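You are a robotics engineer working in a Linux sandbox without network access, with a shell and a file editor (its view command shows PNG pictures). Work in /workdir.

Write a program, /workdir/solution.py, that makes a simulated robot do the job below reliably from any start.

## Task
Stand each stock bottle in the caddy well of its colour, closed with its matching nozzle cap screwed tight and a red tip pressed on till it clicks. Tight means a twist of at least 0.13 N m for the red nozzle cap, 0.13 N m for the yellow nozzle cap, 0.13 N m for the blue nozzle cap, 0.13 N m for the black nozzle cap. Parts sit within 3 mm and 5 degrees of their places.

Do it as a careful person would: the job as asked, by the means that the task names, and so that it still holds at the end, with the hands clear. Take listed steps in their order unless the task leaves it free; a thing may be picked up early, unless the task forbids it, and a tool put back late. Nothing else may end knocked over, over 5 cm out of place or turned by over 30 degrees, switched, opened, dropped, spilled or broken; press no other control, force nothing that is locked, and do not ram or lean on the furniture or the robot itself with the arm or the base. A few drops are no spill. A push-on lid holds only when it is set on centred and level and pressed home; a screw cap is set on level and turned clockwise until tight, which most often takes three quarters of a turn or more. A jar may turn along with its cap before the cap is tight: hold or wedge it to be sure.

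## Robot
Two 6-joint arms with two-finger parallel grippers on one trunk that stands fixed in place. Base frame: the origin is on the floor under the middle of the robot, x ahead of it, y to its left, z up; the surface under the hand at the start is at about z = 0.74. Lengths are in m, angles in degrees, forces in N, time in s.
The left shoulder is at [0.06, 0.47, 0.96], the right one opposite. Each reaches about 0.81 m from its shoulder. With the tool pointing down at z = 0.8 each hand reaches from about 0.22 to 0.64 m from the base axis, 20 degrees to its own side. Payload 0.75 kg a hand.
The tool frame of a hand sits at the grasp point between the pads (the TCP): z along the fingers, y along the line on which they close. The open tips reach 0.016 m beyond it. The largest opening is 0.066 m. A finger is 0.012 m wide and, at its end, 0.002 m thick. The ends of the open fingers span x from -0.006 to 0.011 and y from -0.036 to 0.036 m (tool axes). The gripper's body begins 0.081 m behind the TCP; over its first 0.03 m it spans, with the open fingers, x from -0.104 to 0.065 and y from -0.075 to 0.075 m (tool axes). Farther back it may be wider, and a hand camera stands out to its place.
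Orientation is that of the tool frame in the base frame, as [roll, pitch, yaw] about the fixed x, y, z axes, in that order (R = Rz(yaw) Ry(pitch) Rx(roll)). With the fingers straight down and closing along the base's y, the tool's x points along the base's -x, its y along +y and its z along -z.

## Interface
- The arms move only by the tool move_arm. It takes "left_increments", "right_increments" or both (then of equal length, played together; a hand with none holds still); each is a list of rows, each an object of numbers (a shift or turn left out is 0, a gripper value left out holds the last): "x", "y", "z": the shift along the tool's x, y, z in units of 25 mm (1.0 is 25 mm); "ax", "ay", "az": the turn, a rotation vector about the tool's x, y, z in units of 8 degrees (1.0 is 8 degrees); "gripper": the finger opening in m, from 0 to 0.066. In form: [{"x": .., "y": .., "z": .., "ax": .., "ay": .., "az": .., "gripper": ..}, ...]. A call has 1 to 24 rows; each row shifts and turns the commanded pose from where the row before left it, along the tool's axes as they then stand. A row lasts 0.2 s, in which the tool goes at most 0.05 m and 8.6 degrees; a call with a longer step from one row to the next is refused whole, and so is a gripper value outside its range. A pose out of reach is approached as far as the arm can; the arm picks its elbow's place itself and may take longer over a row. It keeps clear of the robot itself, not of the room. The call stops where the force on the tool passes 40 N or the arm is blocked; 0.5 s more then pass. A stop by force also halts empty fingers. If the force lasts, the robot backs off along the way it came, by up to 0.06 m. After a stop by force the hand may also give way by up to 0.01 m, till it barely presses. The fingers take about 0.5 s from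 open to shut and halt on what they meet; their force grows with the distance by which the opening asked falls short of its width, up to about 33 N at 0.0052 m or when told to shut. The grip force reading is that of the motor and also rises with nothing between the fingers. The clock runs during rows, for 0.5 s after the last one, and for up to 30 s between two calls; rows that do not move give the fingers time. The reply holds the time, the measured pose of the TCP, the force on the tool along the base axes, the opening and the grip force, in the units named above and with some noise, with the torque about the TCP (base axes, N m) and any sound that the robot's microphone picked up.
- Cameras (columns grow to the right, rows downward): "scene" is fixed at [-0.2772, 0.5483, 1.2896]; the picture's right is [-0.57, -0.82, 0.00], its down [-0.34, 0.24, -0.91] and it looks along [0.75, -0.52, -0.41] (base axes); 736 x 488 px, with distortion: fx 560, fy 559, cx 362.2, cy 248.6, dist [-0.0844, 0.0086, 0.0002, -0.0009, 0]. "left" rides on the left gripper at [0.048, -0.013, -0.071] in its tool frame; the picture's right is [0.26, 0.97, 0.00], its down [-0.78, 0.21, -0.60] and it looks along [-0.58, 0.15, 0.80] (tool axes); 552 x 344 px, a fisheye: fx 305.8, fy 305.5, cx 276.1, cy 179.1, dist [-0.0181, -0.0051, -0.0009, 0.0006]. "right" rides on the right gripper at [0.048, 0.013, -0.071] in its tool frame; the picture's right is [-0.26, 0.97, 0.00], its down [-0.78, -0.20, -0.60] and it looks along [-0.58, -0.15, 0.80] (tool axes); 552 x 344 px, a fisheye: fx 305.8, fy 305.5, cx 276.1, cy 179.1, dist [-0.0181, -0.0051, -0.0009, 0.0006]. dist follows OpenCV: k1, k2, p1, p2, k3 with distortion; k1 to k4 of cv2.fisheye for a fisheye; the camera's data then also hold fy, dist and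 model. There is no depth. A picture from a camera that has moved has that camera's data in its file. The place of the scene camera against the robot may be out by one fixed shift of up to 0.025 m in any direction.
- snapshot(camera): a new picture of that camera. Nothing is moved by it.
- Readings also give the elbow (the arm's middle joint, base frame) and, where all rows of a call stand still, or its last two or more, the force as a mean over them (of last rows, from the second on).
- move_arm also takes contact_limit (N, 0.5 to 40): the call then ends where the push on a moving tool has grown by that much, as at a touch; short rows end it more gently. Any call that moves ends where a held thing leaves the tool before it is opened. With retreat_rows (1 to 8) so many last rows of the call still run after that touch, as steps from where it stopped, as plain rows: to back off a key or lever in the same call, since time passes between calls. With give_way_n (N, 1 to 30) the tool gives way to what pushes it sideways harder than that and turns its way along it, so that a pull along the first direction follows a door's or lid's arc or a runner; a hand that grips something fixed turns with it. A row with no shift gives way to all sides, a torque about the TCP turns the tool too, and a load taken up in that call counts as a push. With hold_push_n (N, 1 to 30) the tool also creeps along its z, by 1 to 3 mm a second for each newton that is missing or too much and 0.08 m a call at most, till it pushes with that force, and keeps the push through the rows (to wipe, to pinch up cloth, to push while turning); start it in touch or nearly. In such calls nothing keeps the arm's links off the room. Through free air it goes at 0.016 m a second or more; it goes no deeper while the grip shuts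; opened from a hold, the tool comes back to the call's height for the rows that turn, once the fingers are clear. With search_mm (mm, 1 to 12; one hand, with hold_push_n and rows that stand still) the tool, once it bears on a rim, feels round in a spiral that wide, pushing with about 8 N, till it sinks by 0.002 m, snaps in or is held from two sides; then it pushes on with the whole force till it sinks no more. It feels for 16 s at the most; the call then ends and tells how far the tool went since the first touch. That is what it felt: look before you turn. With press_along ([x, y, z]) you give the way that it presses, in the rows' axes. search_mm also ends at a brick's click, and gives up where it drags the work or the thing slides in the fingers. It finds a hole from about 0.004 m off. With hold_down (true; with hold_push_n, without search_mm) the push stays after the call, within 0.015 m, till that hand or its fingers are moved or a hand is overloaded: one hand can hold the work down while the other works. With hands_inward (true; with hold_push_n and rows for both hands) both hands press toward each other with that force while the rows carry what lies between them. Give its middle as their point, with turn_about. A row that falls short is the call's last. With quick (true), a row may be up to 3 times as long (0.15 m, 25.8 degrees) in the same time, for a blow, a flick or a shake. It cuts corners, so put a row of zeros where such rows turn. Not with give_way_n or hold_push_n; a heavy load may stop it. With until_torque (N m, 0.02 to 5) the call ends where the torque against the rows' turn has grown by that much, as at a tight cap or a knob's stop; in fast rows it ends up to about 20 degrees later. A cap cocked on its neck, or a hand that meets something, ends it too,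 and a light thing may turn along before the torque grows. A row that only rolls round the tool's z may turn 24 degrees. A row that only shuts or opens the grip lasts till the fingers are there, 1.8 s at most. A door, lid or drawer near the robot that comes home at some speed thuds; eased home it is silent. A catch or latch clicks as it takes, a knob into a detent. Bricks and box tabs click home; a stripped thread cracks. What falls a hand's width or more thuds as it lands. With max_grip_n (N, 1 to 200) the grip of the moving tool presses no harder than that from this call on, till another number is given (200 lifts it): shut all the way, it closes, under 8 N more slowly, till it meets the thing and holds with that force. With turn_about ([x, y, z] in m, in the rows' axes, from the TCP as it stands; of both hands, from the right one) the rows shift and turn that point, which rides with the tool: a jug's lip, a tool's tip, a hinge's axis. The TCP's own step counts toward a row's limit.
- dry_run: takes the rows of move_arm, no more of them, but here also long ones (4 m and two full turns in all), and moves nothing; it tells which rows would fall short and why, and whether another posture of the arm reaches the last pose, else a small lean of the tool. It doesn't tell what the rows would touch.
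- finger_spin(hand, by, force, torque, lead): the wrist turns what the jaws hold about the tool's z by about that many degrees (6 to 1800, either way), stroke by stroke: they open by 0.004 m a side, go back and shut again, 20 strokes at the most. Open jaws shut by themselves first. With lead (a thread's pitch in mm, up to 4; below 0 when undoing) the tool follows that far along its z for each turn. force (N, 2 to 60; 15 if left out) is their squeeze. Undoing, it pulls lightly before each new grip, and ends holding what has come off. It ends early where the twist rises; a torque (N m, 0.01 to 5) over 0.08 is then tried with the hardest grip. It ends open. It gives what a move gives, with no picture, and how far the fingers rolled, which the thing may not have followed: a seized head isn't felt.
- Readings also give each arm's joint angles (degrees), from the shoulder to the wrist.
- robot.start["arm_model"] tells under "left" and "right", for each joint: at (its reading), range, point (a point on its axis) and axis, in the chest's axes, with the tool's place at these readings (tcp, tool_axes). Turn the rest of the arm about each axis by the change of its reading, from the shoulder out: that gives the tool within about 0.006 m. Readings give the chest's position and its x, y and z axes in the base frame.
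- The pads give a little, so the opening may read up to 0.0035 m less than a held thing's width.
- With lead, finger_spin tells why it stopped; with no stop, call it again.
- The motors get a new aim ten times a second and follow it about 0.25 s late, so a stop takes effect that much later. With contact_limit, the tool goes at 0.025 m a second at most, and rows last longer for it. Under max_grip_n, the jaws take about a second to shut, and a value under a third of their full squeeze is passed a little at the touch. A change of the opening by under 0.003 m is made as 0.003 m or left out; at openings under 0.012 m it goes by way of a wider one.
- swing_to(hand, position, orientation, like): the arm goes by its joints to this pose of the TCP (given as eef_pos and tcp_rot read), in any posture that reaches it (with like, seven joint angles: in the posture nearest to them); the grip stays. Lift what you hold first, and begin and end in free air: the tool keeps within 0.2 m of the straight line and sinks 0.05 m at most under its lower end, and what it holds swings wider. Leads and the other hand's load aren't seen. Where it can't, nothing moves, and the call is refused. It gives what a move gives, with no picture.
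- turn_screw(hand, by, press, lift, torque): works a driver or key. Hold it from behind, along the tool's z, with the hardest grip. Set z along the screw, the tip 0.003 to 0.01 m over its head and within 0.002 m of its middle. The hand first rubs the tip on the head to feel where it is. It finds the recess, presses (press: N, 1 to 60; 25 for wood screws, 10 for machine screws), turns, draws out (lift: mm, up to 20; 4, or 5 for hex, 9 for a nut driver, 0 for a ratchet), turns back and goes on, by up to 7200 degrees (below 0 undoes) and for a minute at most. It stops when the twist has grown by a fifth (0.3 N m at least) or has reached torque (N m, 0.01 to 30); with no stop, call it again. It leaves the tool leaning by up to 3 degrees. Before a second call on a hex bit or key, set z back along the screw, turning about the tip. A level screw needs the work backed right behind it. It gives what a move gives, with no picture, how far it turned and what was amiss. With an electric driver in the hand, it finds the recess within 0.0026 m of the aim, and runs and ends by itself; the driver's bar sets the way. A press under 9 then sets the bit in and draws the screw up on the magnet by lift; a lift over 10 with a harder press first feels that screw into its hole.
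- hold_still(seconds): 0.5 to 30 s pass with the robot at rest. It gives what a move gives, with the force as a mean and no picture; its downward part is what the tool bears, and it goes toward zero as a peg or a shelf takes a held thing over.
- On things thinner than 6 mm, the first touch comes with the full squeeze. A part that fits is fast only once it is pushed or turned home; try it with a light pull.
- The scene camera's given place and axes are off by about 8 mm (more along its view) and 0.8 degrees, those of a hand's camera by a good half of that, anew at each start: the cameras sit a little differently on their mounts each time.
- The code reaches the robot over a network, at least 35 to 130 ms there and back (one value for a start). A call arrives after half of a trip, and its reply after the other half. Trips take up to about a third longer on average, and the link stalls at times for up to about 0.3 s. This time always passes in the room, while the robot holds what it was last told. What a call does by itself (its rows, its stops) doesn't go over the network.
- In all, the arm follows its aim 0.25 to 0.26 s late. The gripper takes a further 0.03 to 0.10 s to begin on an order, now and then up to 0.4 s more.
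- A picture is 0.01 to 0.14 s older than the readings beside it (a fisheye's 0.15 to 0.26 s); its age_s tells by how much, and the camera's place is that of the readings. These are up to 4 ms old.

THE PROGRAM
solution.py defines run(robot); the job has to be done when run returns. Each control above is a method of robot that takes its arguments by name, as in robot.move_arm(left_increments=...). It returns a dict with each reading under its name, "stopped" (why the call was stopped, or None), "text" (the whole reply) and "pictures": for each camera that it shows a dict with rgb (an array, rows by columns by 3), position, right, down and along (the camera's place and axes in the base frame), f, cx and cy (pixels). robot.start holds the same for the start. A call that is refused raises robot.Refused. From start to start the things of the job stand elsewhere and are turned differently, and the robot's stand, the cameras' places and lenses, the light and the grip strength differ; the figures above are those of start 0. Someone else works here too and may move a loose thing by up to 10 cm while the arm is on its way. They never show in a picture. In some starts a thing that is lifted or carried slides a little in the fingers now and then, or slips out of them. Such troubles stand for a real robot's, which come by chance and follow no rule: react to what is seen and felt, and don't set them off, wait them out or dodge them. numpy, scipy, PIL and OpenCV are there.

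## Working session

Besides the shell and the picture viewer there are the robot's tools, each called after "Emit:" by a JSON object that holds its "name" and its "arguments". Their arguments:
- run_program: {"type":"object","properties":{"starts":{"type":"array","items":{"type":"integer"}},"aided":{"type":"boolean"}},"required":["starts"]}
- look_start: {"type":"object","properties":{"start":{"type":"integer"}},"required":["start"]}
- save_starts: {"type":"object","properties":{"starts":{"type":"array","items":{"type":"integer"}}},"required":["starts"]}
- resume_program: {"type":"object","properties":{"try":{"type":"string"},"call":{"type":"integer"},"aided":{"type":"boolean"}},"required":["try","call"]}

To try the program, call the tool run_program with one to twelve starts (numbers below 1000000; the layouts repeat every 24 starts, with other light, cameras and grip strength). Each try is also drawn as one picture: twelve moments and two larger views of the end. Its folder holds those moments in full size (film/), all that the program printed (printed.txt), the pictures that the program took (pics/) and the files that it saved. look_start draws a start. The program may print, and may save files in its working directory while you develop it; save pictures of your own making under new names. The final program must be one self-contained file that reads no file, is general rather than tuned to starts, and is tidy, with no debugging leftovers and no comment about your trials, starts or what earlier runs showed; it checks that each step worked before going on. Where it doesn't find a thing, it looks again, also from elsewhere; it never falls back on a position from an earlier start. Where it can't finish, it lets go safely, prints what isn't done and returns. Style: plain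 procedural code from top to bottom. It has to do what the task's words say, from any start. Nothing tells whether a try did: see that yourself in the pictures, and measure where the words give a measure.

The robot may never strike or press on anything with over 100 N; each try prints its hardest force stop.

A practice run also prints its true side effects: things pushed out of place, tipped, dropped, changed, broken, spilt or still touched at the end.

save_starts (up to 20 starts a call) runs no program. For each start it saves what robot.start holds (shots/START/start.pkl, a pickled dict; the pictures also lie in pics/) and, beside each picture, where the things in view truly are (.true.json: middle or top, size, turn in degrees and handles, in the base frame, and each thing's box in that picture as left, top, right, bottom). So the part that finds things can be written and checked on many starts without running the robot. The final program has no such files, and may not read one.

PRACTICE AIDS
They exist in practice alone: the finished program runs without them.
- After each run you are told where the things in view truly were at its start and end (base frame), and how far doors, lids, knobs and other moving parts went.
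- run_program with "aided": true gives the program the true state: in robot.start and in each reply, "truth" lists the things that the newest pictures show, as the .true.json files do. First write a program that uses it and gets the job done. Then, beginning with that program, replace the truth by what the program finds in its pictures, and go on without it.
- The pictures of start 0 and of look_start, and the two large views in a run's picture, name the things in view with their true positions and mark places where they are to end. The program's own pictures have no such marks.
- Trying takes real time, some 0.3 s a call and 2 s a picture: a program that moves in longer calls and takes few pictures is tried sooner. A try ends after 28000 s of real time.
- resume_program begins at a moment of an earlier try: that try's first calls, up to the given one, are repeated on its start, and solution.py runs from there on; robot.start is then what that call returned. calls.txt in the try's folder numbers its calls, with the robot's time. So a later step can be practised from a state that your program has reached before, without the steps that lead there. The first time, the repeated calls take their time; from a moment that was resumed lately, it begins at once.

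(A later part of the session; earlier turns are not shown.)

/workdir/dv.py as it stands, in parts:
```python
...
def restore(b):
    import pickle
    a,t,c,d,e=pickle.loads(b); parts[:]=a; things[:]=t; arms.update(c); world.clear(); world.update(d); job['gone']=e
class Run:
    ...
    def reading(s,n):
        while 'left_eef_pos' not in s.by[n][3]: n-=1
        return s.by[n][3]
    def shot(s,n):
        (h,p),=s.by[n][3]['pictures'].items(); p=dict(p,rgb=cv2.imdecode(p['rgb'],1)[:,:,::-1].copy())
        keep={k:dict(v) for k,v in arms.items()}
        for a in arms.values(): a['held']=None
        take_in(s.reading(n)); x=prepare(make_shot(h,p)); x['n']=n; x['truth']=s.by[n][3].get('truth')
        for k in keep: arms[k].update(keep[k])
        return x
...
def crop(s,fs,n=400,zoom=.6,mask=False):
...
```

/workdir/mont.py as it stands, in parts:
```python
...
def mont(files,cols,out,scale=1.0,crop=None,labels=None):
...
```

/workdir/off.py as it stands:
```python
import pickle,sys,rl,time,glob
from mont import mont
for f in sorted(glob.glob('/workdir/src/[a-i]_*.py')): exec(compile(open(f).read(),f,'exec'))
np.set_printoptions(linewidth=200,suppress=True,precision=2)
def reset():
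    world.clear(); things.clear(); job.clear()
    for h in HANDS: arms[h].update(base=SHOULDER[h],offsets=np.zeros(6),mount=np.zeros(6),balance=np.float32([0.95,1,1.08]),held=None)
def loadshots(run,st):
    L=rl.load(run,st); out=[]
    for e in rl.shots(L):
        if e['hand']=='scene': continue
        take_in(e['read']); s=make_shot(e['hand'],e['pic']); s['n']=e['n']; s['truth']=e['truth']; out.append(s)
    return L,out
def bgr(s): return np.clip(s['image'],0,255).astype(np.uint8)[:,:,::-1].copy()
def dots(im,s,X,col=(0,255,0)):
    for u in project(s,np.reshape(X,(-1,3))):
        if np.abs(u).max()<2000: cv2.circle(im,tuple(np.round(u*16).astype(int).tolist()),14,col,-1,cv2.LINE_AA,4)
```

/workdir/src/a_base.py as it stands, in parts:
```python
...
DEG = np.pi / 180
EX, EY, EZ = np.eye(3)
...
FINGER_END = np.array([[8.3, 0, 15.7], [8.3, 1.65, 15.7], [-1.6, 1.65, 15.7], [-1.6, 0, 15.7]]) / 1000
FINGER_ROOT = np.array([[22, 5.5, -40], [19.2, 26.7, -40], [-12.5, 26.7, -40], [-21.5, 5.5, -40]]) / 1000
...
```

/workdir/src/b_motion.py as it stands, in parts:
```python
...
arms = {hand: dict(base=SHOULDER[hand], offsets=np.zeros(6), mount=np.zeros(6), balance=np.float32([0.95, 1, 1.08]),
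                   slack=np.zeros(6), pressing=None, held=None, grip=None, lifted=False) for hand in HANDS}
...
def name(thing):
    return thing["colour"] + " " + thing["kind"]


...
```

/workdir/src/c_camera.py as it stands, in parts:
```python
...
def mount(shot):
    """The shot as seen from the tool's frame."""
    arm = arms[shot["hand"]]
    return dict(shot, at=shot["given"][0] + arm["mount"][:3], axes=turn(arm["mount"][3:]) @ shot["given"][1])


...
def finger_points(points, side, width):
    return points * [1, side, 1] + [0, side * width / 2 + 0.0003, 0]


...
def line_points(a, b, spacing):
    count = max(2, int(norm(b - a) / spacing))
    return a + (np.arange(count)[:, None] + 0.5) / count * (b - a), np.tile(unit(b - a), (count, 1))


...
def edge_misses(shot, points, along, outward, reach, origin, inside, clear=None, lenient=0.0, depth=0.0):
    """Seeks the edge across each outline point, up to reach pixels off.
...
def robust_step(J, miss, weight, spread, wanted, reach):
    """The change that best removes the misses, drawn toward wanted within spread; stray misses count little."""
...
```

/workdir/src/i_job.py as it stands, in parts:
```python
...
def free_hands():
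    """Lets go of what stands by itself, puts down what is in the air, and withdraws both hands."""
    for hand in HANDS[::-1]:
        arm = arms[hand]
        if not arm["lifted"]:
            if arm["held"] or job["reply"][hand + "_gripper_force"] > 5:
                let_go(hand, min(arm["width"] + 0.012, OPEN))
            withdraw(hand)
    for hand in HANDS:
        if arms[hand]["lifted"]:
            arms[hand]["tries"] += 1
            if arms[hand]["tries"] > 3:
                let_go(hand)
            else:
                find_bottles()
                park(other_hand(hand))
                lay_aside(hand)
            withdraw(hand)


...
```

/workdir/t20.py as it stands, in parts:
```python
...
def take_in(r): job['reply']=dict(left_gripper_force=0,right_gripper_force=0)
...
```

View /workdir/v/a.png

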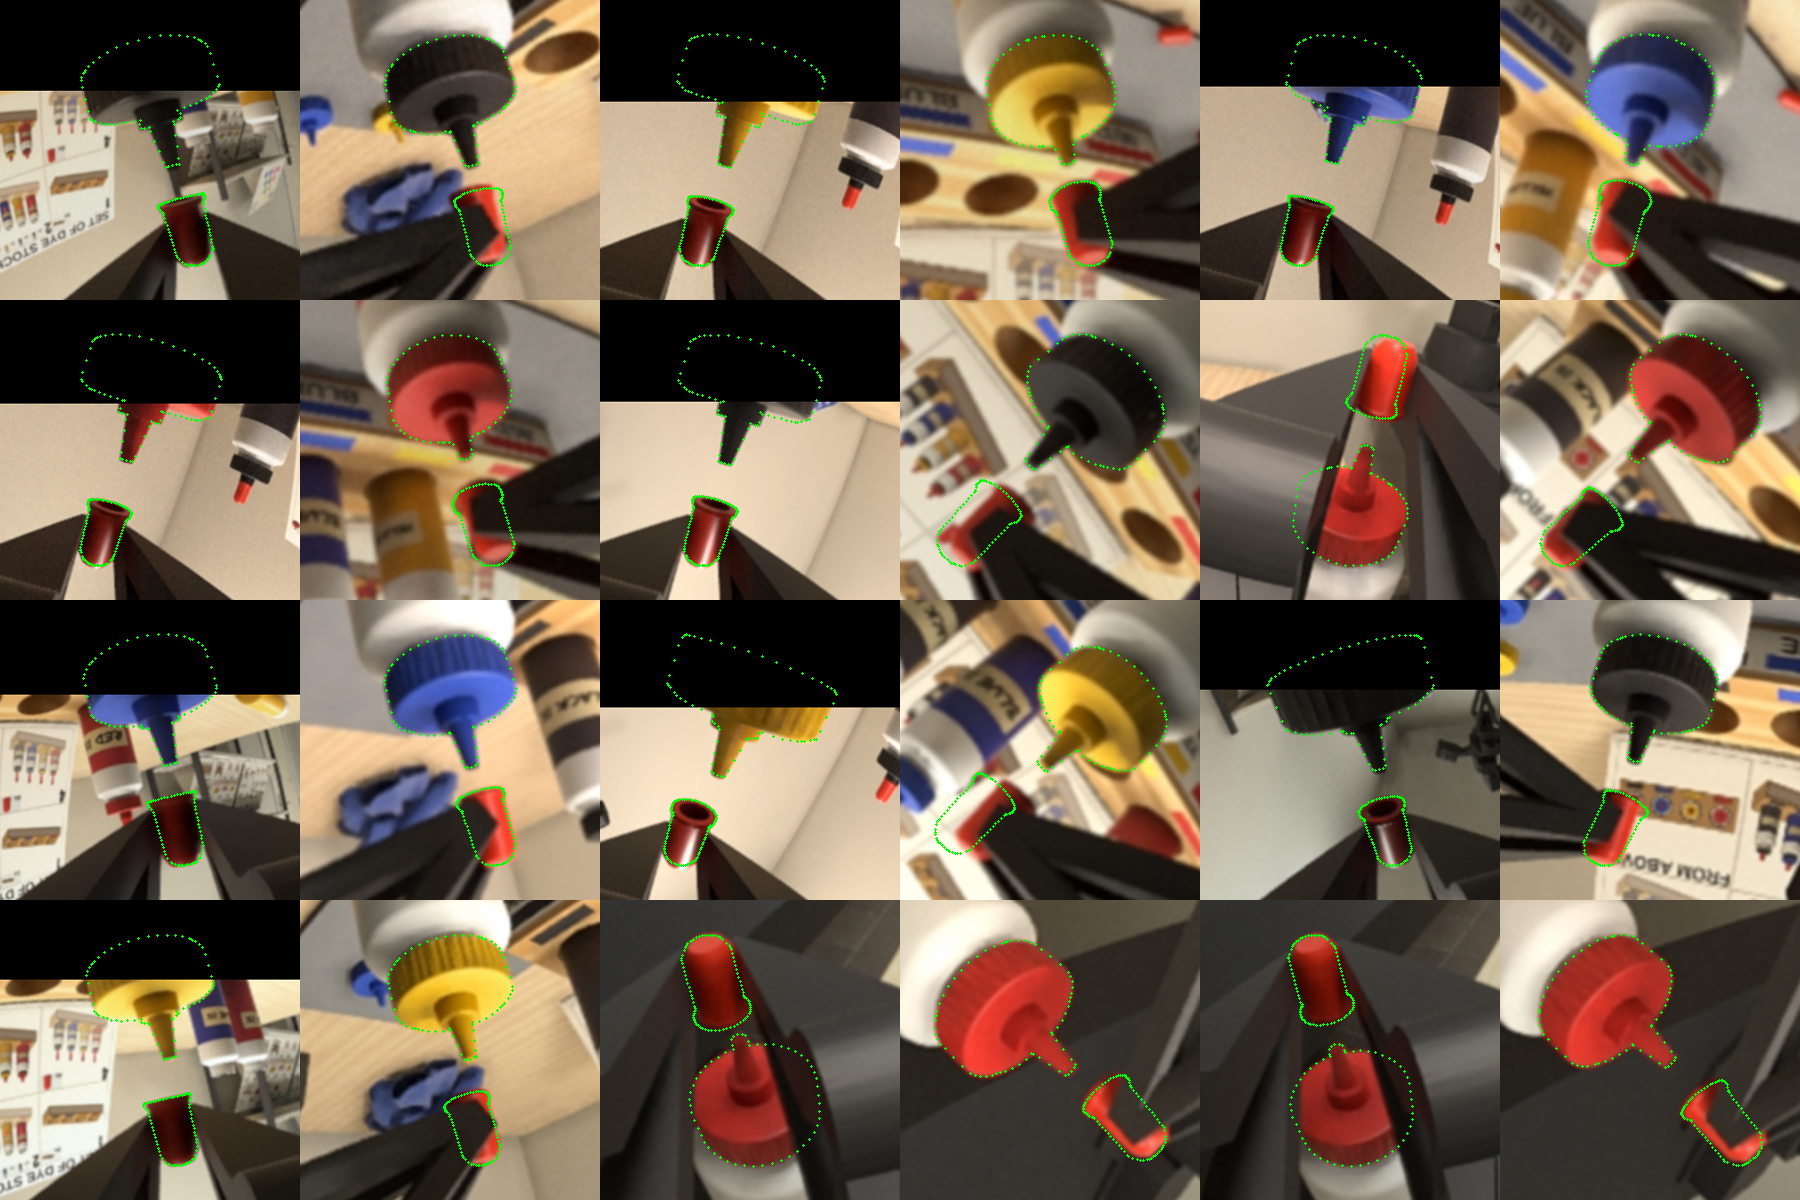

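```bash
cd /workdir; cat > /tmp/a.py <<'EOF'
from dv import *
r=Run(16,98); ims=[]
for n in (340,179,688):
  e=[e for e in r.fits if e[0]==n][0]
  restore(e[2]['state']); S=[r.shot(n) for n in e[2]['shots']]; S.sort(key=lambda s:s['n']); h=S[0]['hand']; take_in(r.reading(e[0]))
  tip=arms[h]['held']; print(arms[h]['grip'][0]*1000,arms[h]['grip'][1],arms[h]['mount'][:3]*1000, arms[h]['offsets']/DEG)
  ims+=[crop(S[0],tip,400,1.0),crop(S[0],tip,400,1.0,True),crop(S[1],tip,400,1.3),crop(S[1],tip,400,1.3,True)]
mont(ims,4,'v/a.png',1)
EOF
./py /tmp/a.py
```

```text
[-8.31  0.3  10.56] [ 0.98 -0.    0.18] [-2.11 -0.14 -1.6 ] [ 1.38 -0.05 -0.13 -3.58  0.3  -0.97]
[14.13  0.3  14.96] [-1.    0.   -0.09] [-2.11 -0.14 -1.6 ] [ 1.38 -0.05 -0.13 -3.58  0.3  -0.97]
[14.63  0.3  13.04] [-0.99 -0.    0.17] [-2.11 -0.14 -1.6 ] [ 1.38 -0.05 -0.13 -3.58  0.3  -0.97]
```

View /workdir/v/a.png

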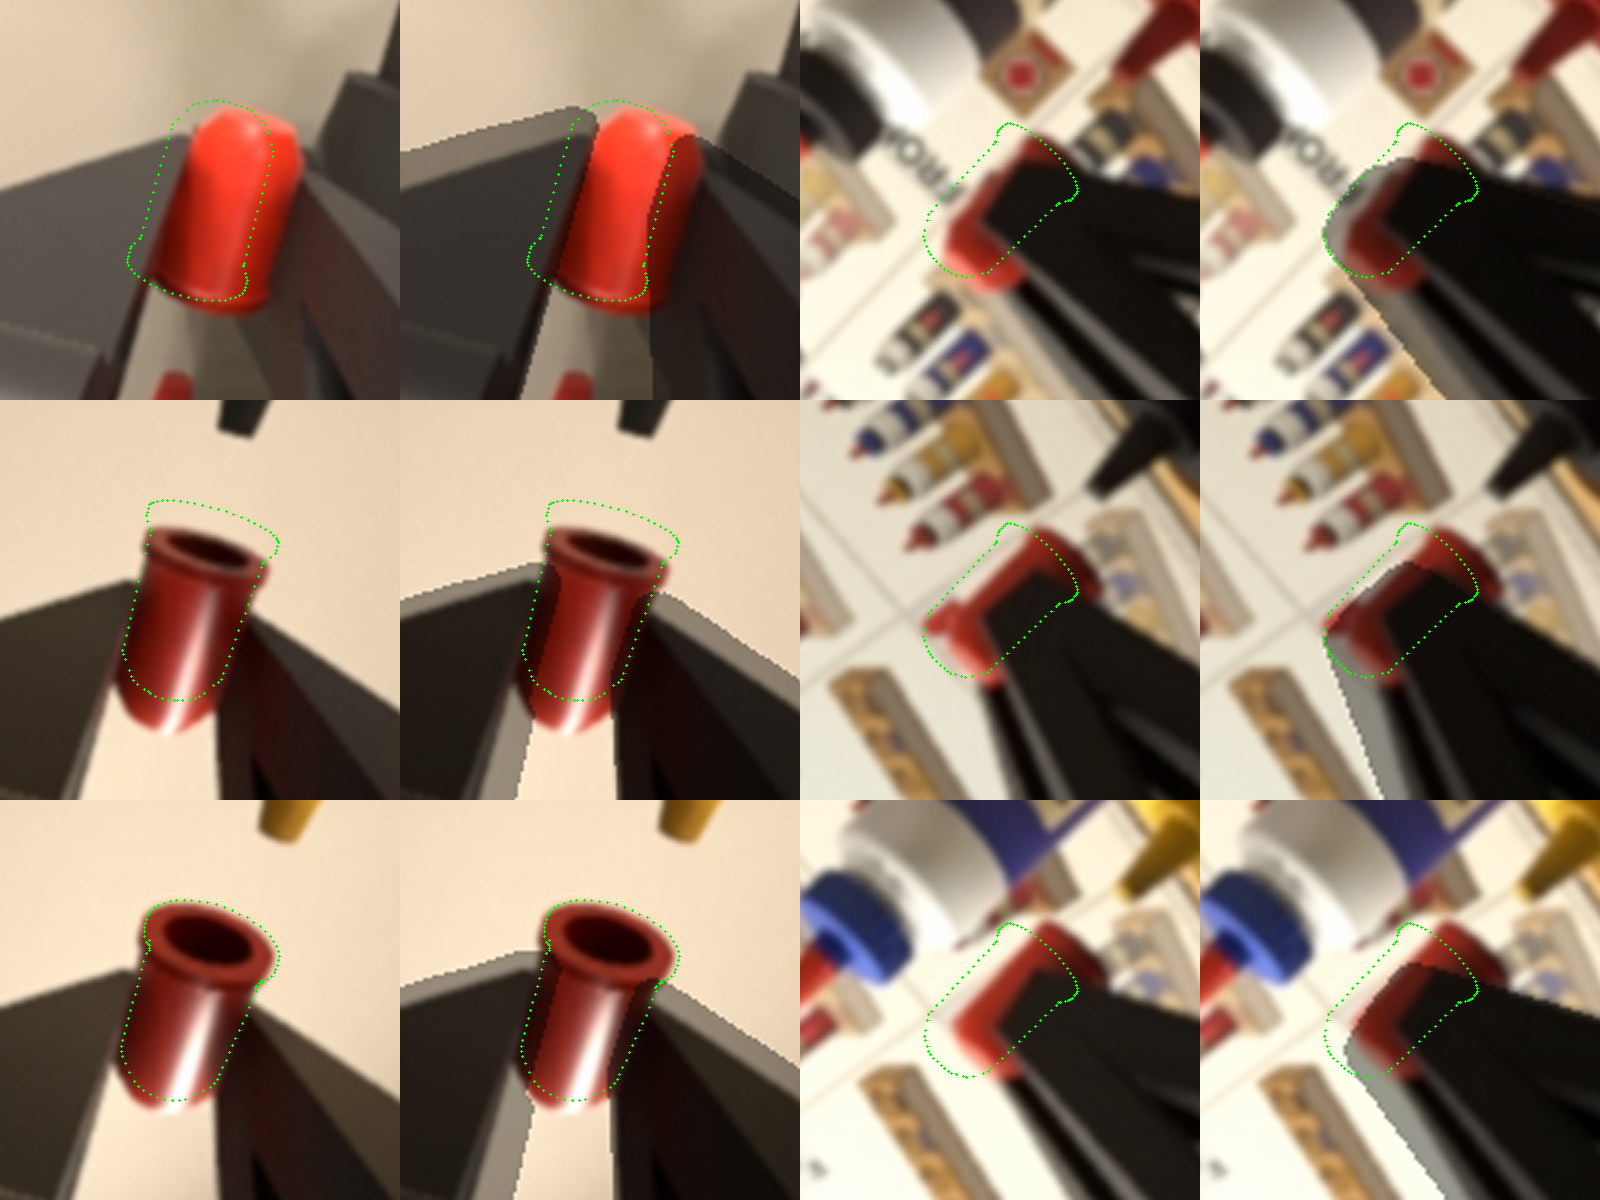

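```bash
cd /workdir; cat > /tmp/a.py <<'EOF'
from dv import *
def fshift(shot):
    local=mount(shot); out=[]; w=shot['widths'][shot['hand']]; dark=-shot['image'].max(2)/255
    for side in (1,-1):
        end,root=(finger_points(c,side,w) for c in (FINGER_END,FINGER_ROOT))
        pts,al=line_points(end[1]+.1*(root[1]-end[1]),end[1]+.85*(root[1]-end[1]),.002); y=0
        for reach in (14,8,4,2):
            J,m,wt=edge_misses(local,pts+y*EY,al,np.tile(EX,(len(pts),1)),reach,local['at'],dark,np.ones(dark.shape,np.float32))
            y+=robust_step(J[:,1:2],m,wt,np.array([.003]),np.array([-y]),reach)[0]
        out+=[y*1000,(wt>.3).mean()]
    return np.array(out)
for st in (96,98,111):
    r=Run(16,st)
    for e in r.fits:
        restore(e[2]['state']); n=e[2]['shots'] and min(e[2]['shots'])
        if not n: continue
        h=list(r.by[n][3]['pictures'])[0]
        if arms[h]['held'] and arms[h]['held']['number']==e[2]['before']['number']:
            s=r.shot(n); print(st,n,h,name(e[2]['before']),'w%.1f'%(s['widths'][h]*1000),fshift(s),'gravity y %.2f'%-s['tool'][1][2,1],r.reading(n)[h+'_gripper_force'])
EOF
./py /tmp/a.py
```

```text
96 73 left black bottle w50.2 [-0.34  1.   -0.5   1.  ] gravity y -0.01 33.2
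96 113 right black cap w37.7 [-0.81  0.57  0.62  0.96] gravity y 0.00 32.3
96 178 right red tip w11.3 [-0.17  1.    0.73  1.  ] gravity y 0.00 32.9
96 206 right black bottle w49.8 [-0.04  1.    0.2   0.96] gravity y -0.00 33.7
96 237 left yellow bottle w49.9 [-0.47  1.   -0.56  1.  ] gravity y -0.01 33.4
96 275 right yellow cap w36.9 [ 0.11  0.57 -0.51  1.  ] gravity y 0.00 32.9
96 408 left red tip w11.1 [-1.46  1.   -0.03  1.  ] gravity y 0.00 33.8
96 434 left yellow bottle w49.6 [-1.66  0.91  0.33  1.  ] gravity y 0.01 31.7
96 466 left blue bottle w50.1 [-1.9   1.    0.27  1.  ] gravity y -0.01 33.0
96 505 right blue cap w37.1 [-0.07  0.57  0.34  1.  ] gravity y -0.00 32.4
96 573 left red tip w11.4 [-1.42  1.    0.14  1.  ] gravity y 0.00 32.8
96 606 right blue bottle w50.0 [ 1.41  1.   -1.4   0.39] gravity y 0.00 33.2
96 639 left red bottle w46.9 [-2.53  0.74  0.89  0.96] gravity y -0.01 33.1
96 679 right red cap w37.1 [-0.45  0.57  0.56  0.87] gravity y 0.00 33.1
96 800 left red tip w11.7 [-1.88  1.    0.3   1.  ] gravity y -0.00 33.0
96 828 left red bottle w49.6 [-0.22  1.   -0.93  0.91] gravity y 0.01 33.2
98 70 left black bottle w49.8 [-0.02  0.96 -1.01  1.  ] gravity y -0.00 23.1
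98 110 right black cap w37.3 [-0.17  0.39 -0.33  0.96] gravity y 0.00 22.6
98 174 left red tip w11.4 [-3.51  1.    0.76  1.  ] gravity y 0.00 23.4
98 204 right black bottle w50.2 [-0.35  1.   -0.55  1.  ] gravity y -0.00 22.8
98 232 left red bottle w49.8 [-1.06  0.96 -0.43  1.  ] gravity y -0.01 23.4
98 272 right red cap w37.6 [ 0.26  0.43 -0.76  0.83] gravity y 0.01 23.2
98 335 left red tip w11.4 [-0.04  0.04  3.67  1.  ] gravity y 0.01 22.8
98 364 left red bottle w49.8 [-0.25  1.   -1.36  0.83] gravity y 0.00 23.3
98 398 left blue bottle w50.6 [ 0.04  0.96 -0.9   1.  ] gravity y -0.01 22.7
98 437 right blue cap w37.8 [ 0.12  0.48 -0.42  0.91] gravity y -0.00 23.2
98 507 right red tip w11.5 [-0.45  0.87  1.15  1.  ] gravity y 0.01 23.3
98 534 left blue bottle w49.9 [ 0.24  0.96 -0.99  0.83] gravity y -0.00 22.8
98 574 left yellow bottle w49.8 [-2.06  0.78 -0.34  1.  ] gravity y -0.01 22.6
98 615 right yellow cap w37.4 [2.19 1.   0.   0.  ] gravity y -0.00 22.8
98 683 left red tip w11.2 [-3.47  1.    0.82  1.  ] gravity y 0.00 23.5
111 73 left black bottle w49.7 [ 2.4   1.   -2.27  1.  ] gravity y -0.01 27.4
111 111 right black cap w37.7 [ 0.47  0.39 -1.04  0.83] gravity y 0.00 27.7
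111 181 right red tip w11.2 [-0.44  1.    0.74  1.  ] gravity y -0.00 28.1
111 209 right black bottle w50.2 [-1.31  1.    1.33  1.  ] gravity y -0.01 28.0
111 242 left yellow bottle w49.7 [ 1.87  0.91 -1.53  1.  ] gravity y 0.00 27.4
111 280 right yellow cap w37.4 [ 0.68  0.48 -1.28  0.7 ] gravity y -0.00 28.2
111 348 right red tip w11.7 [-0.63  0.7   1.01  1.  ] gravity y -0.00 27.8
111 375 left yellow bottle w49.9 [ 3.3   1.   -2.33  0.83] gravity y 0.01 28.5
111 422 left red bottle w50.2 [ 2.79  0.91 -2.15  1.  ] gravity y -0.01 27.9
111 460 right red cap w37.7 [ 0.63  0.43 -0.77  0.96] gravity y 0.00 27.9
111 526 right red tip w11.2 [2.13 0.17 0.   0.  ] gravity y -0.00 28.2
111 545 right red tip w11.2 [0.66 0.7  0.29 1.  ] gravity y -0.01 27.8
111 624 right red tip w11.2 [2.26 0.22 0.   0.  ] gravity y -0.01 28.3
111 654 left red bottle w50.2 [-4.56  0.39 -0.08  1.  ] gravity y 0.00 28.0
111 687 left blue bottle w50.2 [ 2.61  1.   -1.67  1.  ] gravity y -0.01 28.3
111 724 right blue cap w37.4 [-0.41  0.83  1.13  1.  ] gravity y -0.00 28.4
111 790 right red tip w11.7 [-0.43  1.    1.07  1.  ] gravity y 0.00 27.9
111 822 right blue bottle w49.9 [ 1.23  1.   -0.53  0.78] gravity y 0.01 26.7
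```

```bash
cd /workdir; ls; wc -l src/*.py
```

```text
ana1.py
ana2.py
cal1.py
cal2.py
cal3.py
cam0.py
carve.py
dev.py
dv.py
ed.py
exp
fing.py
fit1.py
mk.sh
mont.py
off.py
pics
py
rl.py
runs
sh.py
shots
solution.py
src
src_016
start0
study1.pkl
study1.py
study2.py
t1.py
t10.py
t11.py
t12.py
t13.py
t14.py
t15.py
t16.py
t17.py
t18.py
t2.py
t20.py
t21.py
t22.py
t23.py
t3.py
t4.py
t5.py
t6.py
t7.py
t8.py
t9.py
truth.py
v
   191 src/a_base.py
   193 src/b_motion.py
   169 src/c_camera.py
   207 src/d_calib.py
   229 src/e_things.py
   229 src/f_plan.py
   219 src/g_look.py
   166 src/h_handle.py
   350 src/i_job.py
    44 src/kin0.py
    13 src/log.py
   160 src/old_a_base.py
  2170 total
```

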